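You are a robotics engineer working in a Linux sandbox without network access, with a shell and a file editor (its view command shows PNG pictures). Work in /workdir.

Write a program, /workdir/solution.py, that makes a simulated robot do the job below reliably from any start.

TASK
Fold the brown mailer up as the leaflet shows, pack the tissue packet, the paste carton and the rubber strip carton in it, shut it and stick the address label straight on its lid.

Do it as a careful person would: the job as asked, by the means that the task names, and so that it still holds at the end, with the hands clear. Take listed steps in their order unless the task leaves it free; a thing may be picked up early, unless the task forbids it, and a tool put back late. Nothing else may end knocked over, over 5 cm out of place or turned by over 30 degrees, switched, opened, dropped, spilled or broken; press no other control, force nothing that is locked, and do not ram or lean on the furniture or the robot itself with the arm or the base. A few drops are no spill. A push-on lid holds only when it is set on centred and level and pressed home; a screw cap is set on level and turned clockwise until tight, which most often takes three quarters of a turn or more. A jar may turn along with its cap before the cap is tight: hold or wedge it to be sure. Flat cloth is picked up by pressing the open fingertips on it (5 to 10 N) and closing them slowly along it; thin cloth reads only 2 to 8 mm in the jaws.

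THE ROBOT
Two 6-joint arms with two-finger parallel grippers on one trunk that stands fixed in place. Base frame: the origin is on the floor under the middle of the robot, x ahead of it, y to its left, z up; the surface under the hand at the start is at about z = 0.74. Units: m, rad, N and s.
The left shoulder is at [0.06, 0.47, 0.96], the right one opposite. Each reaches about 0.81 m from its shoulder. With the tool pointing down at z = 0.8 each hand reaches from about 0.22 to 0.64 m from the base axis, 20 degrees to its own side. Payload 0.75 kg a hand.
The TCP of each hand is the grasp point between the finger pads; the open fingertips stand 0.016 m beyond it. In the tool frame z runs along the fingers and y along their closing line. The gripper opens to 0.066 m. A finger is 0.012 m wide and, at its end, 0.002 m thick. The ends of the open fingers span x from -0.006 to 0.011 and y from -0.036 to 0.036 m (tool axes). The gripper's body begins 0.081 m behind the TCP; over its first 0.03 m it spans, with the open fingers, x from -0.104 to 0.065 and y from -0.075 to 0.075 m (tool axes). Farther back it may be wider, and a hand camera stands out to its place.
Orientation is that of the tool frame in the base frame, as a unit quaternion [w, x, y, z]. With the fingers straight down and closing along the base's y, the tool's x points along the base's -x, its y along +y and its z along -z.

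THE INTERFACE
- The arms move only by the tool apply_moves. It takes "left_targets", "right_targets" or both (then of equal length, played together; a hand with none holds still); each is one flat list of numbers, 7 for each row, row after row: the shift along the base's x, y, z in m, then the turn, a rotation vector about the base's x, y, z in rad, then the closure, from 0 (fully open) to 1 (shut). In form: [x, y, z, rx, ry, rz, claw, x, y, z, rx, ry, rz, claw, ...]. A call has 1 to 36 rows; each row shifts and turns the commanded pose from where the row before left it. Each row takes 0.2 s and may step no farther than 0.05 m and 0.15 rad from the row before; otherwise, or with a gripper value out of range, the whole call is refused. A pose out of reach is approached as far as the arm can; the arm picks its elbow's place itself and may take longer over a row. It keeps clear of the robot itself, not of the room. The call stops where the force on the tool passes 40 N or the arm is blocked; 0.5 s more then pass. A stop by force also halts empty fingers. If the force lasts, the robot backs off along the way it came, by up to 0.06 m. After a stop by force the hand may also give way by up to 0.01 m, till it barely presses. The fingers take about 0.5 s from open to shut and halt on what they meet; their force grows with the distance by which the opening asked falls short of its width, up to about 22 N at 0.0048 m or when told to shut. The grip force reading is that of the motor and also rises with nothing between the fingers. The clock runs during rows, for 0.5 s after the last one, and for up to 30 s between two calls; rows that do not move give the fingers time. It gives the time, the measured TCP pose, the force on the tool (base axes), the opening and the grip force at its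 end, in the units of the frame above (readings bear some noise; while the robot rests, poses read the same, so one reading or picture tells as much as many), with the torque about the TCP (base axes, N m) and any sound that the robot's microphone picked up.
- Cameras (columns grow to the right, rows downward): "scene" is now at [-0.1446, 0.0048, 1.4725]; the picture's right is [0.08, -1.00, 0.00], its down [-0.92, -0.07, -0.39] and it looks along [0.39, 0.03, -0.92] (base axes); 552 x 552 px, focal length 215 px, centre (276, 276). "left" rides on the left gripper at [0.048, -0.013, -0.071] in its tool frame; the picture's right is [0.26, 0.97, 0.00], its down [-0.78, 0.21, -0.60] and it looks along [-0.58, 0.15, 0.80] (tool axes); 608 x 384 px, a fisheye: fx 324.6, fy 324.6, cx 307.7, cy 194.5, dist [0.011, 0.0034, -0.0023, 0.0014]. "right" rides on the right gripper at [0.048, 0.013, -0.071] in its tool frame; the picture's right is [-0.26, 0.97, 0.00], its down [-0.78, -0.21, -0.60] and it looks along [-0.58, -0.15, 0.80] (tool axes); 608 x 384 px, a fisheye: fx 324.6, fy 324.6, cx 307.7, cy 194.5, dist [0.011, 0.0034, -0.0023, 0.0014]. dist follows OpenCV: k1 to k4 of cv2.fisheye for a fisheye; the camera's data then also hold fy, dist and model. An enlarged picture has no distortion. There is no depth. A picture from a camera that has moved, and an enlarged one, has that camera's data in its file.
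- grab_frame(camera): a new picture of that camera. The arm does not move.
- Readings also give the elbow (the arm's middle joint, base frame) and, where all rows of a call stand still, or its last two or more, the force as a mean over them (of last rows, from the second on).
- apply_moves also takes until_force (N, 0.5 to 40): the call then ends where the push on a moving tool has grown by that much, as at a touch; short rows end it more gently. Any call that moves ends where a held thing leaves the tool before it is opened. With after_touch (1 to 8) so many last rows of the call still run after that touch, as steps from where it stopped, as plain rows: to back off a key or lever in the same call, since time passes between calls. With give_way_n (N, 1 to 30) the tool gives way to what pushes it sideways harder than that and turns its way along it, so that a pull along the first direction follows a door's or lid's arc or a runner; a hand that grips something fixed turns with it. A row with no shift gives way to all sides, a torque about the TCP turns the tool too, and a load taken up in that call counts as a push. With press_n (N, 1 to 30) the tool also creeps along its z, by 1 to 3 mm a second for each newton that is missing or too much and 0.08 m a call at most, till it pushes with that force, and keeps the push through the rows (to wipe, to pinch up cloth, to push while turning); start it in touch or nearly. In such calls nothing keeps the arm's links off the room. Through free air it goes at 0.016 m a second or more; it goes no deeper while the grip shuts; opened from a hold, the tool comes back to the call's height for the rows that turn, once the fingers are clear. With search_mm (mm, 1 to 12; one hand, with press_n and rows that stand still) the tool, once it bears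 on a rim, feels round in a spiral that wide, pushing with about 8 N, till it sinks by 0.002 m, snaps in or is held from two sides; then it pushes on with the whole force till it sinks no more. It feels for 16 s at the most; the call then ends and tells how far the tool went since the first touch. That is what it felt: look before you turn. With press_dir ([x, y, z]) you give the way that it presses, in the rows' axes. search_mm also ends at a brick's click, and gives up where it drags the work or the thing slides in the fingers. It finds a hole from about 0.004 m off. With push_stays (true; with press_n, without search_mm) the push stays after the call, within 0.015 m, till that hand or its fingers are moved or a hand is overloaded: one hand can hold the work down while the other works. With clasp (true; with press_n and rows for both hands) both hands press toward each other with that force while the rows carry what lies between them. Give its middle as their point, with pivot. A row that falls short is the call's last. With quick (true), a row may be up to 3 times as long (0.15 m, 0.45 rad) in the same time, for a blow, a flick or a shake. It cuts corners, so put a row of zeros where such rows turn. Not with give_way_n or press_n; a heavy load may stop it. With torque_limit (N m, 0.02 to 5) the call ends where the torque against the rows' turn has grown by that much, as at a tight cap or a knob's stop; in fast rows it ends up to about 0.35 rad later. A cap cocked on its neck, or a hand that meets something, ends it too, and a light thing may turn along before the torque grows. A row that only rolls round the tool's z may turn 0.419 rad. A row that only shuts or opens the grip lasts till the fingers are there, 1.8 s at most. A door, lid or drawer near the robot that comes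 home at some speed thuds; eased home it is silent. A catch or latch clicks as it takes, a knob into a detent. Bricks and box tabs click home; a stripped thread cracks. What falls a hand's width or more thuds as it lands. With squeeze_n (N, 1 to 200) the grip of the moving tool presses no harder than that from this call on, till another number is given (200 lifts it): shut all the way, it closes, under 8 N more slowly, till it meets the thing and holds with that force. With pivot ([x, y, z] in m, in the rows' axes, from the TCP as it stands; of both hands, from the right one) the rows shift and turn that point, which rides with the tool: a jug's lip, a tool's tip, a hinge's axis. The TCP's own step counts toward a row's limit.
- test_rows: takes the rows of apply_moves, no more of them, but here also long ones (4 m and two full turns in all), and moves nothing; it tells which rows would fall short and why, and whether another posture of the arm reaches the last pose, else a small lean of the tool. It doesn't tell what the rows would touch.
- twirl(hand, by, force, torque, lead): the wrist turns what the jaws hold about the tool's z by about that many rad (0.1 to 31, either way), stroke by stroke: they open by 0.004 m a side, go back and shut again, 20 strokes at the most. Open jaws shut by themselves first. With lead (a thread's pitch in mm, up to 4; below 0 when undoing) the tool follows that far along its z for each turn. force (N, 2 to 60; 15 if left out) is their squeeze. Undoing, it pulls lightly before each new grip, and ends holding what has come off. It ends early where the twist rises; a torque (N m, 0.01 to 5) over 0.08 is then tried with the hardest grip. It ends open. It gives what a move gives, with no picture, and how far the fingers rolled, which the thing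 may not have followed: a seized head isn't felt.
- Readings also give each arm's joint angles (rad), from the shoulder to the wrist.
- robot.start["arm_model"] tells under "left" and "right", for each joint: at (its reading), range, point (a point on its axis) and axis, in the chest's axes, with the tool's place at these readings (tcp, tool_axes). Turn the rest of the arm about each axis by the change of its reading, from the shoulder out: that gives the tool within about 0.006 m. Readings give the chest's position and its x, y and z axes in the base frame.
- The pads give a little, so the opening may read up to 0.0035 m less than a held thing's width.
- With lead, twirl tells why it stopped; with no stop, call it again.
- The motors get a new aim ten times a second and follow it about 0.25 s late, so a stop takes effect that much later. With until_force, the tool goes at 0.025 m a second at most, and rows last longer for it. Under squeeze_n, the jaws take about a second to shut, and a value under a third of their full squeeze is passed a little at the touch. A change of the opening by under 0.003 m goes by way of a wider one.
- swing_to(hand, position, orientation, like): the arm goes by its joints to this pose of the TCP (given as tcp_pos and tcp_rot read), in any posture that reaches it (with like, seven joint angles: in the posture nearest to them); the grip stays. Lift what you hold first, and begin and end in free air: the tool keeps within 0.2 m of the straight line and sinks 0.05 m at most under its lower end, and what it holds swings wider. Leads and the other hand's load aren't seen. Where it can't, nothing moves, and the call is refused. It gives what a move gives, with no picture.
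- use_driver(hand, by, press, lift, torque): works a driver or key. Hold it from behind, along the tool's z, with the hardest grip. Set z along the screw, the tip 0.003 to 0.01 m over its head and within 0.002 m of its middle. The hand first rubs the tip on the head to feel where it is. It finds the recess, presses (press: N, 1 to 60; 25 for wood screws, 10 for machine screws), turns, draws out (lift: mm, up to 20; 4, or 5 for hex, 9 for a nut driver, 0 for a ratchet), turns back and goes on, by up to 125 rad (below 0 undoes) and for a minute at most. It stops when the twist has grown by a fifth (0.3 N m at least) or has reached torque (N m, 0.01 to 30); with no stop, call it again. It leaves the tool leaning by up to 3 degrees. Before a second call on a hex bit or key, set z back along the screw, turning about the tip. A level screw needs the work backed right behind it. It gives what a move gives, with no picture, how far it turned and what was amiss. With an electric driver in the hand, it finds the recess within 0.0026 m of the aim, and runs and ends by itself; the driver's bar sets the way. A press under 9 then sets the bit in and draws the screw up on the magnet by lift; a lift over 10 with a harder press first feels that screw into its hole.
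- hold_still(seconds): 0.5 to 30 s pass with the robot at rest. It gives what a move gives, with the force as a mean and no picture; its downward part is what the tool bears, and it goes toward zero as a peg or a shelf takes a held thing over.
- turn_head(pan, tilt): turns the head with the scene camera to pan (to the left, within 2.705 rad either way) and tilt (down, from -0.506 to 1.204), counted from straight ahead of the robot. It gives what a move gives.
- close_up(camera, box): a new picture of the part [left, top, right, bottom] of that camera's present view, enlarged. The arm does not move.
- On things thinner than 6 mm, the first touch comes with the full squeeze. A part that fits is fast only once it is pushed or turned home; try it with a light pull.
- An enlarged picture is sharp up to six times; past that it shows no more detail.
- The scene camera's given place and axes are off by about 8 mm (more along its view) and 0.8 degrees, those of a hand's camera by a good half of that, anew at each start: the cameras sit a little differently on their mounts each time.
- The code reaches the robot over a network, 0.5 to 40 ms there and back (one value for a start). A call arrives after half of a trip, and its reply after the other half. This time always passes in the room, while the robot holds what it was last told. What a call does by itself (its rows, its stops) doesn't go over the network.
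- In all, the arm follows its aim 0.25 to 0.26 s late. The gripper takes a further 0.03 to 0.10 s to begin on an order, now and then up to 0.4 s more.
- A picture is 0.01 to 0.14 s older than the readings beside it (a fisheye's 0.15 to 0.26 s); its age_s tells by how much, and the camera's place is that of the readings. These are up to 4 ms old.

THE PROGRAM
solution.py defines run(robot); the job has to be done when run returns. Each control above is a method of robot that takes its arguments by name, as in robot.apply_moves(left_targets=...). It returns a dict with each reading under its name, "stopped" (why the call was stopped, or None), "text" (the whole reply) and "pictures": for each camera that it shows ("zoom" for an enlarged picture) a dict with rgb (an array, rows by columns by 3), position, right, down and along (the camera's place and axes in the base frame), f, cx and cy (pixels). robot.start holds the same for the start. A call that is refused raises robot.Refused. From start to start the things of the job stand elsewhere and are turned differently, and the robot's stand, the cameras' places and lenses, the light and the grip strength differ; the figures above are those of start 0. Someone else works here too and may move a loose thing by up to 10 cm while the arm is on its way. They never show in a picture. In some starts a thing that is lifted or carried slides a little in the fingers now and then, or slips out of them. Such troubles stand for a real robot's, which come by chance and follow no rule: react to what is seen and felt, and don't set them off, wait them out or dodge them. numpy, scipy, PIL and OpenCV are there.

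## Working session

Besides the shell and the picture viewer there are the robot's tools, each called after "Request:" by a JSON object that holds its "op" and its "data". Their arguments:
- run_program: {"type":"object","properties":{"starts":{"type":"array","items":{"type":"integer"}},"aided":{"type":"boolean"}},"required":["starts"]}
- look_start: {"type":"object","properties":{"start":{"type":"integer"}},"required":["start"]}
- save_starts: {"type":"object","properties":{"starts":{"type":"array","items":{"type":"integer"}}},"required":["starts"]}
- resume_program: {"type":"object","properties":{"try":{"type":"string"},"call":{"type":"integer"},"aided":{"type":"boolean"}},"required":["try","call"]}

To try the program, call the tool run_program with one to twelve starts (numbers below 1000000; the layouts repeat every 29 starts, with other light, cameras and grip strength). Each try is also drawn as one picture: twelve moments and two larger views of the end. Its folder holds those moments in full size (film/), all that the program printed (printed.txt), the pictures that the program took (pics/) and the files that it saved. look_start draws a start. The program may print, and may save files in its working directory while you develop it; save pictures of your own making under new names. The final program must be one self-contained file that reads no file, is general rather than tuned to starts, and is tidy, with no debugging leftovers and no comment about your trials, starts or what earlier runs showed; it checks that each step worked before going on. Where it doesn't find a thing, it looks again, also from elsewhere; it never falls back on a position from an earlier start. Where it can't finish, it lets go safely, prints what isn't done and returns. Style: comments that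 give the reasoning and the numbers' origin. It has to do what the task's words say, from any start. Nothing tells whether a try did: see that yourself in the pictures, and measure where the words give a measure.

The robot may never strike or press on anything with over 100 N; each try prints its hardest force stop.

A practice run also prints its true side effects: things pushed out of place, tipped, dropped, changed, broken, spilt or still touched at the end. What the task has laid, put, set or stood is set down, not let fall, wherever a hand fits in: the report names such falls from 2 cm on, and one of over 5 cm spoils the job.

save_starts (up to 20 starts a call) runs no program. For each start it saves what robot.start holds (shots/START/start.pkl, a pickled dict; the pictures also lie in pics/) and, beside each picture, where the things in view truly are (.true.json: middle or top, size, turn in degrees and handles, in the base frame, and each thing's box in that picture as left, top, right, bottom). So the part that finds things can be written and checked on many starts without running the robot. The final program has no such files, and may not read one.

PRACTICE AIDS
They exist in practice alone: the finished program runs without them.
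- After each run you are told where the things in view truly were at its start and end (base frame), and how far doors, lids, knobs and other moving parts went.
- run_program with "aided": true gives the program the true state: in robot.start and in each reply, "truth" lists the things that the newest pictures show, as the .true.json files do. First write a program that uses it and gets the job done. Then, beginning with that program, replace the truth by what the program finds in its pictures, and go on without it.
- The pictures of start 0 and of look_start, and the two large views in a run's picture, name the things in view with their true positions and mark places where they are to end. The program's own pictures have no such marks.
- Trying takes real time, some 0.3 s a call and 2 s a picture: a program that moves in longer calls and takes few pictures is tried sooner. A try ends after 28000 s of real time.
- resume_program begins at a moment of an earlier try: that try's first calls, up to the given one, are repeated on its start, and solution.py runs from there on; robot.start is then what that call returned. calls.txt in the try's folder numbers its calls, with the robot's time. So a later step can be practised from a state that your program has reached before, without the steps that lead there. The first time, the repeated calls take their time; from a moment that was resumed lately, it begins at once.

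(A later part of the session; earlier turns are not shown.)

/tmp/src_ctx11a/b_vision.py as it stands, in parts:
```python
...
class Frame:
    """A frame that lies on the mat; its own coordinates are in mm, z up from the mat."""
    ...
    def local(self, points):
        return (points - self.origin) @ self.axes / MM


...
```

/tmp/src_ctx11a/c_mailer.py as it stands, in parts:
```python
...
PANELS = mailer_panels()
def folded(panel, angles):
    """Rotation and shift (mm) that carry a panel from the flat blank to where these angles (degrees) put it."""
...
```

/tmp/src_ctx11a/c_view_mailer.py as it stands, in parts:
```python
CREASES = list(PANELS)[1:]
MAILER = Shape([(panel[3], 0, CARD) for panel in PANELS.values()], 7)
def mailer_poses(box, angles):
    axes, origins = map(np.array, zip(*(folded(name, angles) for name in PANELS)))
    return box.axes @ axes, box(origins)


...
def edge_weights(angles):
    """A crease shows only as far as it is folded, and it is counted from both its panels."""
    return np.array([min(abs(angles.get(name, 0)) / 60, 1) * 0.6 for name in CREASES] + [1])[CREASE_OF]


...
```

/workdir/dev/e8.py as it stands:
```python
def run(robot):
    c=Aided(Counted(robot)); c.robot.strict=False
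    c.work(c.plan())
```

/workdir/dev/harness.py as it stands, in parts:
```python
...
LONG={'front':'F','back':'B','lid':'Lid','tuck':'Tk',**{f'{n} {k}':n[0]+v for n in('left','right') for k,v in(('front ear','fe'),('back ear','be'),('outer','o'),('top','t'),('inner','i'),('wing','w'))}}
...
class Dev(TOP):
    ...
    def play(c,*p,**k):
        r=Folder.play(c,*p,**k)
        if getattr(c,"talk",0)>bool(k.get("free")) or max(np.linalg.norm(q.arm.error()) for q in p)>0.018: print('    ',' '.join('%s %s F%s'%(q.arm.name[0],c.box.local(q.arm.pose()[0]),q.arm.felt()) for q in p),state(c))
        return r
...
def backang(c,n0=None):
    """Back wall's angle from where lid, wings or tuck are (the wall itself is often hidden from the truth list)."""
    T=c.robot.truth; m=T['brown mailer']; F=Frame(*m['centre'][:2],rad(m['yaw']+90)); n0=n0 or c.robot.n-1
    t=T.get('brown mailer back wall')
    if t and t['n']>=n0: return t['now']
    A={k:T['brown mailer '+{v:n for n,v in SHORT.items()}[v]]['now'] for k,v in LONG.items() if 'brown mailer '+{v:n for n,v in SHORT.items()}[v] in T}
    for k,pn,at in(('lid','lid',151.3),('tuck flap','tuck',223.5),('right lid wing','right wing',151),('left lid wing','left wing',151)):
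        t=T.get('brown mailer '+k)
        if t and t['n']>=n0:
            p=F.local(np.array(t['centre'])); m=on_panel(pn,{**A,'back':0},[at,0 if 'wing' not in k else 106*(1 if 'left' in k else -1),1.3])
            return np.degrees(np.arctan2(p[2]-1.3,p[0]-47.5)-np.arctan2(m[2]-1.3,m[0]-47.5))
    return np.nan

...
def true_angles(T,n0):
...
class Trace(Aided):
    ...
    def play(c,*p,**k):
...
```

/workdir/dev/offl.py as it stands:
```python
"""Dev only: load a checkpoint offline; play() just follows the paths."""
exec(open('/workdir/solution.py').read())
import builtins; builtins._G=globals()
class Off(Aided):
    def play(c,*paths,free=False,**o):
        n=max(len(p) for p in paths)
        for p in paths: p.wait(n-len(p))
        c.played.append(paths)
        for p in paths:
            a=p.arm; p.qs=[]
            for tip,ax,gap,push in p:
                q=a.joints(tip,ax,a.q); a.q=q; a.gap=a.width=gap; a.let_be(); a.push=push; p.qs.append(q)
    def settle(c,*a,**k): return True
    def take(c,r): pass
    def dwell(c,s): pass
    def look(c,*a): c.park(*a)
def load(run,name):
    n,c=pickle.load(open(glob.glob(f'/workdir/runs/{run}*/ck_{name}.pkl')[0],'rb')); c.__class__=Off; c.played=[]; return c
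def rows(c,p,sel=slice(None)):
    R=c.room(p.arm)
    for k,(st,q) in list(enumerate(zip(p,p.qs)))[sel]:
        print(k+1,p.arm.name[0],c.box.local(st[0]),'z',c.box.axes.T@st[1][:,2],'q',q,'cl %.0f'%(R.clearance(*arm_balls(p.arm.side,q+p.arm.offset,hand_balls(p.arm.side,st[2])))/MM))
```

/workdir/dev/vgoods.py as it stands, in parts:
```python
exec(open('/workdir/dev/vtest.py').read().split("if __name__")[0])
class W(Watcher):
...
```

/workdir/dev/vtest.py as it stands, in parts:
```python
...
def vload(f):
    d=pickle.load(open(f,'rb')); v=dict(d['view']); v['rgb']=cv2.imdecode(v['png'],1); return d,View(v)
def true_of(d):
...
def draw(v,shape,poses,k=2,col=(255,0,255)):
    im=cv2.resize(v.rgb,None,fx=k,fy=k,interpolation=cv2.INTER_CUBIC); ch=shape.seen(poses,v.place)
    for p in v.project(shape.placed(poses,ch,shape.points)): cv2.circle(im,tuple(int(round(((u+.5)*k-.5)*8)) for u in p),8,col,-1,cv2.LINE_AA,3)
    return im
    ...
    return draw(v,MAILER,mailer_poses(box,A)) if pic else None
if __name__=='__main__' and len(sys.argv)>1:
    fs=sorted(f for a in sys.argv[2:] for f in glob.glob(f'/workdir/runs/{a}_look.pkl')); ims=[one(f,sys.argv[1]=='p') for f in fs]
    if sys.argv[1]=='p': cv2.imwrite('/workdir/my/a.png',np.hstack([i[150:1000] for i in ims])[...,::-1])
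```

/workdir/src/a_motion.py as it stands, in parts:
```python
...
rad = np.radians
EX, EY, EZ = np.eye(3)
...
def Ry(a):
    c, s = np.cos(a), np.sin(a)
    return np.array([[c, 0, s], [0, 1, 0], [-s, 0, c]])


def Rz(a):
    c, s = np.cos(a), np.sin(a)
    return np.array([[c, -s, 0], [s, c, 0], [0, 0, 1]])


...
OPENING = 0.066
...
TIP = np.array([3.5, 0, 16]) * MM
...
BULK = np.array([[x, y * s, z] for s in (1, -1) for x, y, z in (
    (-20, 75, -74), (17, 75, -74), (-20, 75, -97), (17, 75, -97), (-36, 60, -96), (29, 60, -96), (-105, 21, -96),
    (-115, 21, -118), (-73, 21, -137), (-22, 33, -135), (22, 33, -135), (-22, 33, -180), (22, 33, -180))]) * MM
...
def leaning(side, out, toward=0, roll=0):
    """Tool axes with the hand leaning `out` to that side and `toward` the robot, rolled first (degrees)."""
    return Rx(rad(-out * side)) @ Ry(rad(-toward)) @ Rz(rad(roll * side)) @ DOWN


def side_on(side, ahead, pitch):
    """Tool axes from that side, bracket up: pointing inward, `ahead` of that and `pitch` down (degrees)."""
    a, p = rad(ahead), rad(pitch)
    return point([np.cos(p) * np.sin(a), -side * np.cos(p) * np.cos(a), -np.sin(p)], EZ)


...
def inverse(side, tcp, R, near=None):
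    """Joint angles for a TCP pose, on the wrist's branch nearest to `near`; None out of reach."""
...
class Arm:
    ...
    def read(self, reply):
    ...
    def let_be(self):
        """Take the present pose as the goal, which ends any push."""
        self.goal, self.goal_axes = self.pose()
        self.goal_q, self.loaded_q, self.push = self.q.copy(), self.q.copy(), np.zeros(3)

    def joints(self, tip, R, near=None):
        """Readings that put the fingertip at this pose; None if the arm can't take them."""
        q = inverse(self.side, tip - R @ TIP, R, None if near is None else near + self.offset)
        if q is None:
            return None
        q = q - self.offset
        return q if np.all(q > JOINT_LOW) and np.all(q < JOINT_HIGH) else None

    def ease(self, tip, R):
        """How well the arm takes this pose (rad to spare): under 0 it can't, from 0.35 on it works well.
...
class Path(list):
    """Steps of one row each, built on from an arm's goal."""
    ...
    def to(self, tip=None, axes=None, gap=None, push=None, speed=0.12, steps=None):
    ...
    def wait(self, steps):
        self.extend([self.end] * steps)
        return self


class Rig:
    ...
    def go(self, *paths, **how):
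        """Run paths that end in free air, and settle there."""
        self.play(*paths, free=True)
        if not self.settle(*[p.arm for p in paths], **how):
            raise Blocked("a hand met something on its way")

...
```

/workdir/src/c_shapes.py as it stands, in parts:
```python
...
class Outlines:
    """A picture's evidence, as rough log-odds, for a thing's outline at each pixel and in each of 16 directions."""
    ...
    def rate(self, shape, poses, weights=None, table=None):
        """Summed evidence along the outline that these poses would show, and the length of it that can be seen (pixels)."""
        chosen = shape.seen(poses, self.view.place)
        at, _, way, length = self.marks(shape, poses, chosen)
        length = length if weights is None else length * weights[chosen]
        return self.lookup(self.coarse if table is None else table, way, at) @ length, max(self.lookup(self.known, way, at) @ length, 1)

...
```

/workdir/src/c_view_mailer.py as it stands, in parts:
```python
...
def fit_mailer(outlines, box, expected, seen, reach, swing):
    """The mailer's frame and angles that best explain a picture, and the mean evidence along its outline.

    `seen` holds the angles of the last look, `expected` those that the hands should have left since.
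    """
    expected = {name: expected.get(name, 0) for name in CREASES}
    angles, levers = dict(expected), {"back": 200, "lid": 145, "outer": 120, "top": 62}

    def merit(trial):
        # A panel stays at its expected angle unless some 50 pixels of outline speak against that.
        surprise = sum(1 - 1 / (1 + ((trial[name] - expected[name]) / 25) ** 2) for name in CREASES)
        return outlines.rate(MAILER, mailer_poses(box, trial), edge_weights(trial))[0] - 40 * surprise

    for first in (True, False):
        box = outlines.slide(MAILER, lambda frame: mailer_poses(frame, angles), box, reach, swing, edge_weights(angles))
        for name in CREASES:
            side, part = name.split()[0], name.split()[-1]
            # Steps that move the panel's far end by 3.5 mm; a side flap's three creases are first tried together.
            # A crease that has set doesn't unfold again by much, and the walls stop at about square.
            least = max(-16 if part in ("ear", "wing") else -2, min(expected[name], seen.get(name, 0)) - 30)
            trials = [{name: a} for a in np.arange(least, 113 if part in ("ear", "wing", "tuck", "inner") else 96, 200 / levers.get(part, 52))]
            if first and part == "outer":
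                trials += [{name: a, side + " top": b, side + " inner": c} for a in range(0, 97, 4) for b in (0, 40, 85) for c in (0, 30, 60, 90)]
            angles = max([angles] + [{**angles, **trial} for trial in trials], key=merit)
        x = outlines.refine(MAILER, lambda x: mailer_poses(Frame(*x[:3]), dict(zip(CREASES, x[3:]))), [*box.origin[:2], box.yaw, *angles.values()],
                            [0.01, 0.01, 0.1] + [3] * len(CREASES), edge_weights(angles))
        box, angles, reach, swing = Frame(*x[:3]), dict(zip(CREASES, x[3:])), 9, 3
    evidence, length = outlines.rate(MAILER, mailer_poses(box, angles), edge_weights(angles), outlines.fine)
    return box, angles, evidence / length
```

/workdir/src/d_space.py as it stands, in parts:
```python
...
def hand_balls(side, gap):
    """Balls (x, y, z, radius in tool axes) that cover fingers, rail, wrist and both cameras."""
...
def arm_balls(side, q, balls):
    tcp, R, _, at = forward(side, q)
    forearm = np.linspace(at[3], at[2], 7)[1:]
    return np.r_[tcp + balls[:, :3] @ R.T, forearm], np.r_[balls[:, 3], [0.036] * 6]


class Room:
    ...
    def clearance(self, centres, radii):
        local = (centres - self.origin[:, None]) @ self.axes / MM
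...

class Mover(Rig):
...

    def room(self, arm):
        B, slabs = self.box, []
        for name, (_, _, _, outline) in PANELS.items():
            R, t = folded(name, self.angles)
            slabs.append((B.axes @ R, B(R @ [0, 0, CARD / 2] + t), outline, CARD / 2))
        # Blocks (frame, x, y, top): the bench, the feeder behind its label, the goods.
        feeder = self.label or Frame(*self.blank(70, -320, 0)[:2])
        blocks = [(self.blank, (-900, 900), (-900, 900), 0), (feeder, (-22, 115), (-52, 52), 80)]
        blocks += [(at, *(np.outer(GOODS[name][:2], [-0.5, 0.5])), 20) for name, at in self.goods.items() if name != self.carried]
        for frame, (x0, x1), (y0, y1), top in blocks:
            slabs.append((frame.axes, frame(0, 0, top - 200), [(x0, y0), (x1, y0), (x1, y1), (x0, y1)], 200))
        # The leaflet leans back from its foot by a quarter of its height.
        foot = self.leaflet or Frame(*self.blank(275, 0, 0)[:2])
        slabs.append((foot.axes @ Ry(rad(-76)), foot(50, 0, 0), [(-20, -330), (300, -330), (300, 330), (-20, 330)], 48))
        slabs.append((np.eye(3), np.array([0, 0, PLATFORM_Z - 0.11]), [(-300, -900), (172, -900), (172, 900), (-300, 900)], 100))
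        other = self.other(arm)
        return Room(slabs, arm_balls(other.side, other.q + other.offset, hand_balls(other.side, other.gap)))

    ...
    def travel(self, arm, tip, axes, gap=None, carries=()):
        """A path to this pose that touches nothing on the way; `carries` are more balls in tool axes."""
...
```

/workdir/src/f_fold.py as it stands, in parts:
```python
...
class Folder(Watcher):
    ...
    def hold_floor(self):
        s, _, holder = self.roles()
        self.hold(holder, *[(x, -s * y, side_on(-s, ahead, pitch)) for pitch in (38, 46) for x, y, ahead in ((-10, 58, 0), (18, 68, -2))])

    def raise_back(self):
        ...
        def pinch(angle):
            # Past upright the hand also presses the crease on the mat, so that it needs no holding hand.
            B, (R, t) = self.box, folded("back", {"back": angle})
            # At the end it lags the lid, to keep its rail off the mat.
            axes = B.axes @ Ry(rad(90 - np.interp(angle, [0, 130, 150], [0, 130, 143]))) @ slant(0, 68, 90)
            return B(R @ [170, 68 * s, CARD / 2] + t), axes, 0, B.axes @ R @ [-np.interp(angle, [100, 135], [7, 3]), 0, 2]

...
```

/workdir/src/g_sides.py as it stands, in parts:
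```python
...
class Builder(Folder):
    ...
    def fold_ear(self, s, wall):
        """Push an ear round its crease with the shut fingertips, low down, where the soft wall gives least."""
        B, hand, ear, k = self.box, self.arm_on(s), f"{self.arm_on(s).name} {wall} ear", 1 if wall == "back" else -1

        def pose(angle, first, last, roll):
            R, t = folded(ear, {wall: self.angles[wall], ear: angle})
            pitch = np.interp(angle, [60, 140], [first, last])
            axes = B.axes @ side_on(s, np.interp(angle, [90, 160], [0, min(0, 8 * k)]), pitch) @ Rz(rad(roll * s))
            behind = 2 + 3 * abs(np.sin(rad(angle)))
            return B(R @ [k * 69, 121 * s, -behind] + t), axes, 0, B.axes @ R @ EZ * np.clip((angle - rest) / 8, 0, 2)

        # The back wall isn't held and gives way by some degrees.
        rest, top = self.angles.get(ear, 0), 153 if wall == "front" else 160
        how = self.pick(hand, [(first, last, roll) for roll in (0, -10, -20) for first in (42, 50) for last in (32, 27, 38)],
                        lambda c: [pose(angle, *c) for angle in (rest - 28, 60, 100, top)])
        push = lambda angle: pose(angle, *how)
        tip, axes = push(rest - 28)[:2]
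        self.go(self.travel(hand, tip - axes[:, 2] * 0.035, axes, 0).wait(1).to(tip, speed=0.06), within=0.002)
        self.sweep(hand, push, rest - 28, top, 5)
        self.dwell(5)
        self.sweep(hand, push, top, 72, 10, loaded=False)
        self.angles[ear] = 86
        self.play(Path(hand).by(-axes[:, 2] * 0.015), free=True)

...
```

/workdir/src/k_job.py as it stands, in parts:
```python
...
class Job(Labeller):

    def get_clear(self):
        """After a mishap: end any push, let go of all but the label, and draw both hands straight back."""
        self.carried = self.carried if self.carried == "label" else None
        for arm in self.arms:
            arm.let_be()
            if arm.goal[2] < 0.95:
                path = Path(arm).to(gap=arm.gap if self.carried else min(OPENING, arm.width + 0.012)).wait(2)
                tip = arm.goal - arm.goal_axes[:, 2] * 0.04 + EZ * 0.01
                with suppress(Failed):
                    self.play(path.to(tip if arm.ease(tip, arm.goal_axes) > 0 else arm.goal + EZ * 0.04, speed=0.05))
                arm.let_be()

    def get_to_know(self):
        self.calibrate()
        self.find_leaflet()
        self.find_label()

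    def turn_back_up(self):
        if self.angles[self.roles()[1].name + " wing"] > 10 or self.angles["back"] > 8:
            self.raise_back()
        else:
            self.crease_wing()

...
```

View /workdir/runs/087_start14/film.png

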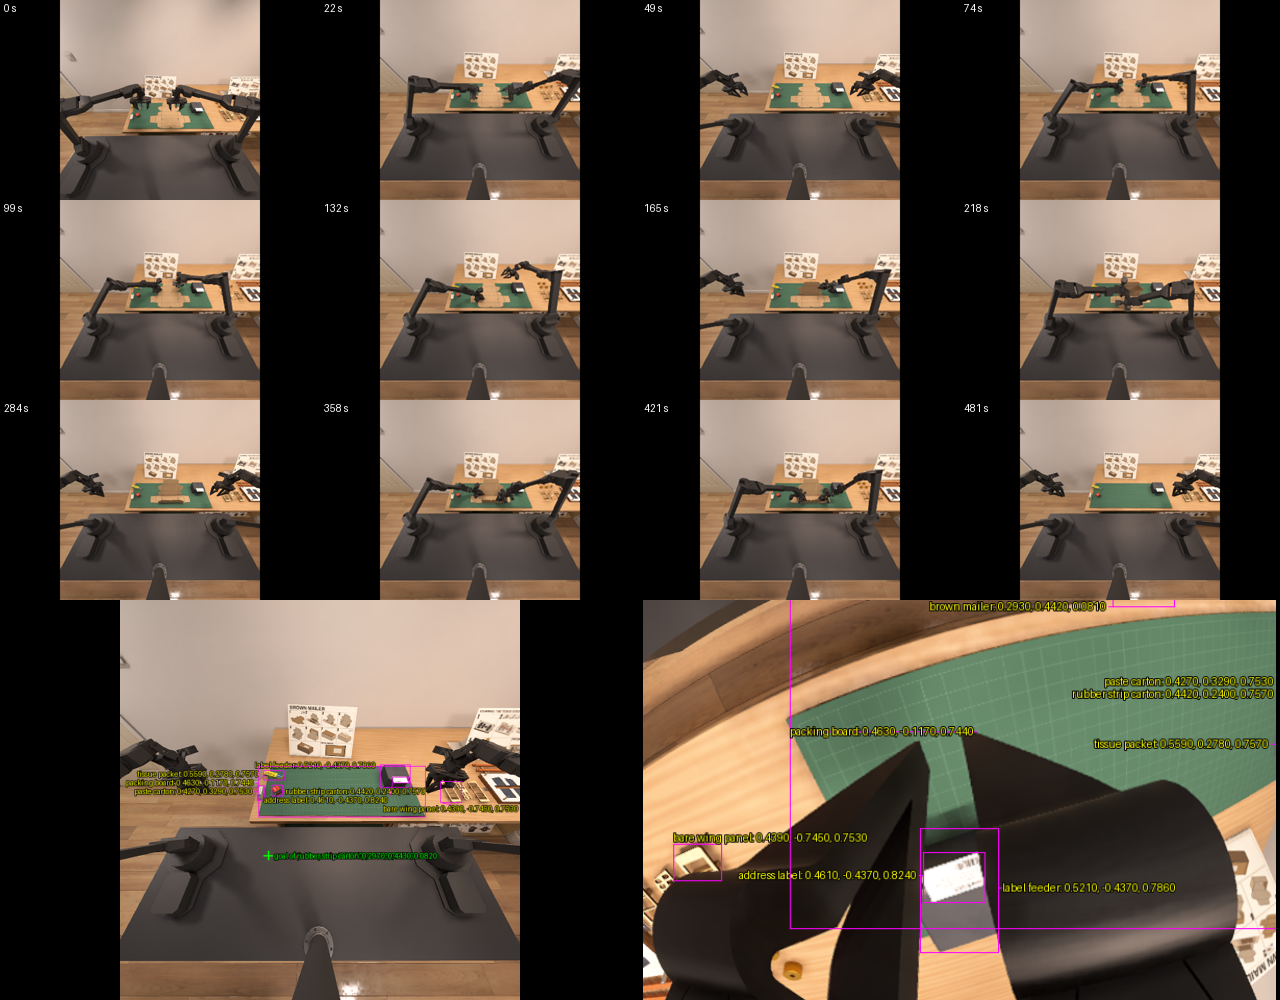

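```bash
cd /workdir && sed -n '88,120p' runs/087_start0/calls.txt | awk '{printf "%s %s;",$1,$2}'; cat > /tmp/p2.py <<'E'
exec(open('/workdir/dev/offl.py').read())
np.set_printoptions(formatter={'float_kind':lambda v:'%.2f'%v})
c=load('087_start0','aside'); a=c.left; s=1; print(a.offset,c.right.offset)
slant = lambda ahead, out, roll: Rz(rad(ahead * s)) @ leaning(s, out) @ Rz(rad(180 + max(roll, 14) * s))
for box in (Frame(.383,.008,rad(8)),Frame(.39,.016,0),Frame(.39,.085,rad(5)),Frame(.39,.085,rad(-5))):
  for angle in (86,110,130,140,150):
    B,(R,t)=box,folded('back',{'back':angle}); axes=B.axes@Ry(rad(90-np.interp(angle,[0,130,150],[0,130,143])))@slant(0,68,90); tip=B(R@[170,68*s,1.3]+t)
    q=inverse(1,tip-axes@TIP,axes)-a.offset; print(round(np.degrees(box.yaw)),angle,q,'%.2f'%a.ease(tip,axes))
B=Frame(.245,.017,rad(-1)); h=c.right
for pitch in (38,46):
  for x,y,ahead in ((-10,58,0),(18,68,-2),(30,68,-2)):
    ax=B.axes@side_on(-1,ahead,pitch); tip=B(x,-y,5); bulk=tip+(BULK-TIP)@ax.T; print(pitch,x,'%.2f'%h.ease(tip,ax),h.joints(tip,ax),bulk[:,0].min())
E
python3 /tmp/p2.py
```

```text
88 146.2;89 151.2;90 152.5;91 154.1;92 160.6;93 162.0;94 163.3;95 164.6;96 166.6;97 171.3;98 179.1;99 180.4;100 183.9;101 186.8;102 189.4;103 192.1;104 196.2;105 198.2;106 202.8;107 202.8;108 207.4;109 212.4;110 213.7;111 216.1;112 221.0;113 223.9;114 226.5;115 231.1;116 233.8;117 238.4;118 238.4;119 243.2;120 251.4;[0.02 0.01 -0.01 -0.01 0.04 -0.07] [-0.00 -0.00 -0.00 0.03 -0.03 0.05]
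8 86 [-0.51 0.54 1.94 -1.79 0.86 -0.72] 0.86
8 110 [-0.66 0.45 2.19 -2.27 0.80 0.04] 0.80
8 130 [-0.81 0.51 2.33 -2.69 0.96 0.67] 0.46
8 140 [-0.87 0.58 2.35 -2.81 1.07 0.85] 0.34
8 150 [-0.92 0.67 2.36 -2.91 1.19 1.00] -1.00
0 86 [-0.46 0.62 1.76 -1.57 0.98 -0.85] 0.79
0 110 [-0.56 0.50 2.07 -1.96 0.87 -0.11] 0.87
0 130 [-0.65 0.54 2.26 -2.35 0.98 0.55] 0.80
0 140 [-0.70 0.59 2.30 -2.47 1.07 0.76] 0.68
0 150 [-0.74 0.67 2.33 -2.57 1.18 0.95] 0.58
5 86 [-0.31 0.52 1.98 -1.59 1.02 -0.72] 0.89
5 110 [-0.41 0.42 2.28 -1.97 0.95 0.00] 0.95
5 130 [-0.52 0.48 2.45 -2.35 1.08 0.65] 0.80
5 140 [-0.57 0.56 2.49 -2.47 1.20 0.86] 0.68
5 150 [-0.62 0.66 2.51 -2.56 1.33 1.04] 0.59
-5 86 [-0.30 0.62 1.76 -1.40 1.14 -0.83] 0.79
-5 110 [-0.35 0.49 2.11 -1.69 1.03 -0.14] 0.92
-5 130 [-0.40 0.52 2.32 -2.00 1.09 0.51] 0.89
-5 140 [-0.42 0.58 2.37 -2.11 1.16 0.75] 0.83
-5 150 [-0.44 0.66 2.41 -2.20 1.26 0.97] 0.75
38 -10 -1.00 None 0.15730159859913453
38 18 0.32 [0.89 0.61 2.18 2.15 0.70 -2.83] 0.18780715709781465
38 30 0.36 [0.86 0.62 2.15 2.09 0.69 -2.79] 0.19980532943969137
46 -10 -1.17 [1.03 0.55 2.17 2.16 0.47 -2.69] 0.15746127349131378
46 18 0.51 [0.93 0.56 2.13 1.94 0.51 -2.58] 0.18761800520961086
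46 30 0.52 [0.90 0.57 2.11 1.88 0.52 -2.54] 0.19961617755148758
```

```bash
cd /workdir && python3 - <<'E'
def sub(p,*pairs):
    s=open(p).read()
    for a,b in pairs:
        assert a in s,(p,a[:60]); s=s.replace(a,b)
    open(p,'w').write(s)
sub('src/c_view_mailer.py',('''            angles = max([angles]''','''            if name == "lid" and expected[name] > 30:
                trials += [{name: a, "tuck": b} for a in range(24, 91, 2) for b in (55, 65, 75, 85, 100)]
            angles = max([angles]'''),("a side flap's three creases are first tried together.","creases in a row are also tried together."))
sub('src/f_fold.py',('((-10, 58, 0), (18, 68, -2))','((-10, 58, 0), (25, 68, -2))'),
('''            # At the end it lags the lid, to keep its rail off the mat.
            axes = B.axes @ Ry(''','''            # At the end it lags the lid, to keep its rail off the mat, and stays square to the robot, to spare its wrist.
            axes = Rz(B.yaw * np.interp(angle, [110, 150], [1, 0])) @ Ry('''))
sub('src/g_sides.py',('''        tip, axes = push(rest - 28)[:2]
        self.go(self.travel(hand, tip - axes[:, 2] * 0.035, axes, 0)''','''        tip, axes = push(rest - 28)[:2]
        # It comes in from farther behind, so as not to meet the ear end on.
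        self.go(self.travel(hand, tip - axes[:, 2] * 0.035 + B.axes @ EX * k * 0.014, axes, 0)'''))
s=open('src/k_job.py').read()
a=s.index('    def get_clear'); b=s.index('    def get_to_know')
s=s[:a]+'''    def get_clear(self):
        """After a mishap: end all pushes, let go of all but the label, and draw the hands straight back out of the card."""
        self.carried = self.carried if self.carried == "label" else None
        low = [arm for arm in self.arms if arm.pose()[0][2] < 0.95]
        # The hand that holds the mailer down is the last to go.
        low.sort(key=lambda arm: arm.gap < 0.001 < arm.width)
        for arm in self.arms:
            arm.let_be()
        with suppress(Failed):
            self.play(*[Path(arm).wait(2) for arm in self.arms])
        for arm in low:
            arm.let_be()
            axes, room, body = arm.goal_axes, self.room(arm, mailer=False), hand_balls(arm.side, 0)[10:]
            tips = [arm.goal - axes[:, 2] * back + EZ * up for back in (0.1, 0.08, 0.06, 0.04, 0) for up in (0.01, 0.04)]
            tips = [tip for tip in tips if arm.ease(tip, axes) > 0.05
                    and room.clearance(*arm_balls(arm.side, arm.joints(tip, axes) + arm.offset, body)) > 0]
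            gap = min(OPENING, arm.width + 0.03) if arm.width > arm.gap + 0.001 and not self.carried else arm.gap
            with suppress(Failed):
                self.play(Path(arm).to(gap=gap).wait(2).to(tips[0] if tips else arm.goal + EZ * 0.04, speed=0.06))
            arm.let_be()

'''+s[b:]
open('src/k_job.py','w').write(s)
sub('src/d_space.py',('''    def room(self, arm):
        B, slabs = self.box, []
        for name, (_, _, _, outline) in PANELS.items():''','''    def room(self, arm, mailer=True):
        B, slabs = self.box, []
        for name, (_, _, _, outline) in PANELS.items() if mailer else ():'''))
E
./build.sh dev/e8.py; (python3 dev/vtest.py t '087_start23/d_4[27]*' '087_start27/d_35*' '087_start27/d_41*' > /tmp/o7 &  python3 dev/vtest.py t '087_start7/d_4[49]*' '087_start17/d_39*' '087_start17/d_43*' > /tmp/o0; wait); cat /tmp/o7 /tmp/o0 | sed 's/087_start//'
```

```text
23/d_423 q0.82 d [-0.6 -0.2] 0.1 Lid=93/e90 Tk=83/e90 lfe=80/89 lbe=81/89 lw=79/94 li=117/98 rw=80/e97 5s
23/d_471 q0.80 d [-0.1 -1.2] 0.8 F=87/91~ lfe=81/89 lw=79/94 lt=77/81 li=118/98 rw=80/94 rt=84/80 ri=112/99 5s
27/d_359 q0.86 d [-1 0.4] 0.2 Lid=95/e90 Tk=83/e90 lfe=81/89 lbe=81/89 lw=80/95 li=114/98 rw=81/e95 5s
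27/d_410 q0.92 d [-1.1 0.3] 0.1 F=88/85~ lfe=80/89 lw=83/e80 li=115/98 rfe=81/89 rt=80/86 ri=115/93 5s
17/d_391 q0.86 d [-2.5 2.4] 0.9 Lid=93/e90 Tk=83/e90 lfe=82/89 lbe=81/89 lw=79/90 lt=75/85 li=121/94 rfe=81/89 rw=84/e95 6s
17/d_439 q0.86 d [-2.2 1.7] 1.0 lfe=82/89 lw=78/90 lt=75/85 li=121/94 rfe=81/90 rw=84/96 rt=81/86 ri=114/93 5s
7/d_443 q0.96 d [-1.2 -0.3] -0.3 Lid=95/e90 Tk=83/e90 lfe=80/89 lbe=80/89 lw=85/93 li=113/97 rw=79/e95 6s
7/d_493 q0.95 d [-0.6 0.2] -0.4 lfe=82/89 lw=80/93 li=114/97 rfe=80/89 rw=78/94 rt=80/87 ri=116/92 5s
```

```bash
cd /workdir && cat > /tmp/v3.py <<'E'
exec(open('/workdir/dev/vtest.py').read().split("if __name__")[0])
ims=[]
for f in ('087_start23/d_423','087_start27/d_359'):
    d,v=vload(f'/workdir/runs/{f}_look.pkl'); o=Outlines(v,True); F,T=true_of(d); print({LONG.get(k):round(a) for k,a in T.items()})
    A={k:90 for k in CREASES}; A.update({'back':91,'left wing':94,'right wing':94,'front':88})
    for lid in (44,48,52,56,60,70,80,86,90,94):
        print(lid,[round(o.rate(MAILER,mailer_poses(F,{**A,'lid':lid,'tuck':t}),edge_weights({**A,'lid':lid}))[0]) for t in (55,62,69,76,83,90,100)])
    for lid,t in ((52,69),(90,90)): ims.append(draw(v,MAILER,mailer_poses(F,{**A,'lid':lid,'tuck':t}))[300:780,220:900])
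cv2.imwrite('/workdir/my/a.png',np.vstack([np.hstack(ims[:2]),np.hstack(ims[2:])])[...,::-1])
E
python3 /tmp/v3.py
```

```text
{'lfe': 89, 'lbe': 89, 'lo': 90, 'lt': 81, 'li': 98, 'lw': 94, 'rt': 80, 'F': 89, None: 1, 'B': 91}
44 [1466, 1481, 1490, 1492, 1487, 1483, 1467]
48 [1556, 1589, 1707, 1712, 1658, 1551, 1530]
52 [1920, 1857, 1825, 1839, 1891, 1954, 1926]
56 [1542, 1544, 1551, 1563, 1617, 1652, 1817]
60 [1501, 1503, 1515, 1528, 1518, 1511, 1757]
70 [1771, 1726, 1587, 1545, 1502, 1502, 1694]
80 [1082, 1094, 1117, 1458, 1809, 1670, 1766]
86 [1287, 1244, 1276, 1313, 1954, 1721, 1762]
90 [1468, 1463, 1463, 1487, 2161, 1938, 1939]
94 [1449, 1525, 1499, 1514, 2228, 1987, 1986]
{'lfe': 89, 'lbe': 89, 'lo': 90, 'lt': 81, 'li': 98, 'lw': 95, 'F': 85, None: 1, 'B': 93}
44 [1621, 1551, 1564, 1567, 1563, 1549, 1543]
48 [1654, 1698, 1727, 1720, 1696, 1648, 1569]
52 [1789, 1760, 1754, 1752, 1737, 1761, 1753]
56 [1578, 1555, 1552, 1558, 1597, 1723, 1802]
60 [1559, 1562, 1552, 1580, 1583, 1610, 1949]
70 [1832, 1896, 1769, 1729, 1666, 1692, 1850]
80 [1464, 1410, 1471, 1782, 2105, 2020, 2093]
86 [1465, 1585, 1535, 1618, 2197, 1976, 2010]
90 [1498, 1638, 1703, 1704, 2320, 2099, 2100]
94 [1504, 1586, 1720, 1706, 2344, 2107, 2103]
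```

View /workdir/my/a.png

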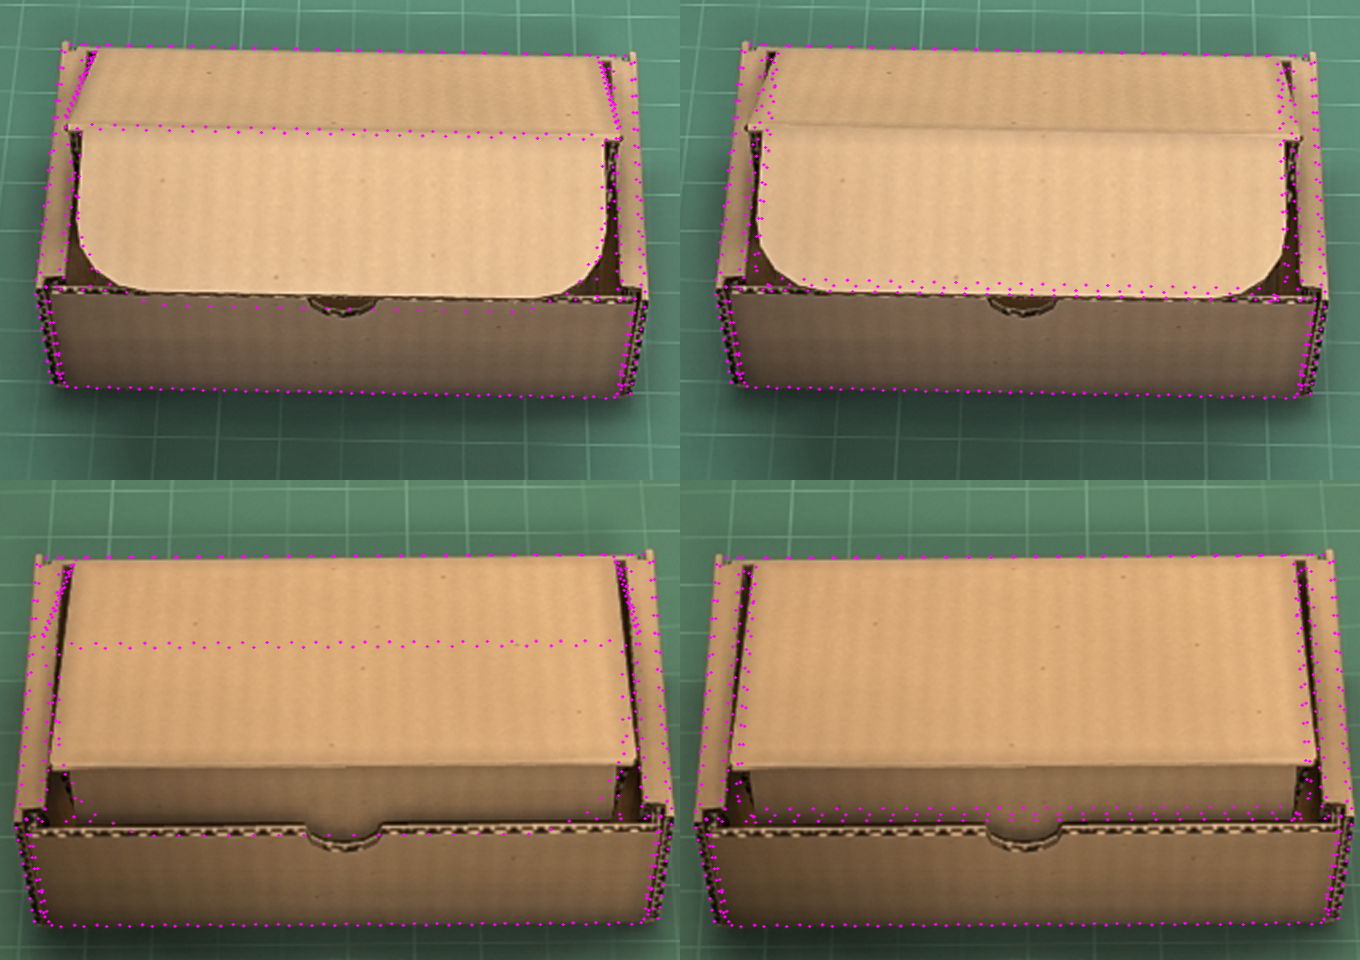

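```bash
cd /workdir && cat > /tmp/v4.py <<'E'
exec(open('/workdir/dev/vtest.py').read().split("if __name__")[0])
for r in ('086_start10','087_start7','087_start17','087_start27','087_start23'):
    fs=sorted(glob.glob(f'/workdir/runs/{r}/d_*_look.pkl'))[-3:]
    for f in fs:
        d=pickle.load(open(f,'rb')); T=d['truth']; n0=d['n0']; A=true_angles(T,n0); m=T['brown mailer']; F=Frame(*m['centre'][:2],rad(m['yaw']+90))
        o=''
        for k in('lid','tuck flap','left lid wing','right lid wing'):
            t=T.get('brown mailer '+k)
            if t and t['n']>=n0: o+=' %s %.0f %s piv%s'%(k[:5],t['now'],F.local(np.array(t['centre'])).round(),F.local(np.array(t['pivot'])).round())
        print(r[4:],d['n'],'F%.0f B%.0f'%(A.get('front',-1),A.get('back',-1)),o)
E
python3 /tmp/v4.py
```

```text
start10 404 F83 B-1  left  92 [30 81 106] piv[51 81 104] right 92 [29 -82 106] piv[50 -83 104]
start10 420 F83 B-1 
start10 474 F82 B-1  left  92 [2 81 36] piv[2 82 57]
start7 426 F85 B87  left  93 [36 81 107] piv[57 82 103]
start7 443 F83 B91  left  93 [2 81 36] piv[2 82 57]
start7 493 F86 B-1  left  93 [2 81 36] piv[2 82 57] right 94 [2 -80 36] piv[2 -82 57]
start17 375 F85 B83  left  90 [36 82 107] piv[57 82 103] right 96 [36 -80 107] piv[57 -82 103]
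start17 391 F81 B91  left  90 [1 82 36] piv[2 82 57]
start17 439 F82 B-1  left  90 [2 81 36] piv[3 82 57] right 96 [1 -80 36] piv[2 -82 57]
start27 342 F86 B-1  left  95 [37 80 107] piv[57 82 103]
start27 359 F85 B93  left  95 [-3 80 49] piv[3 82 69]
start27 410 F85 B-1 
start23 407 F88 B86  left  94 [34 80 106] piv[55 82 104]
start23 423 F89 B91  left  94 [-3 80 70] piv[11 82 86]
start23 471 F91 B-1  left  94 [-3 80 69] piv[10 82 85] right 94 [-3 -81 69] piv[11 -82 85]
```

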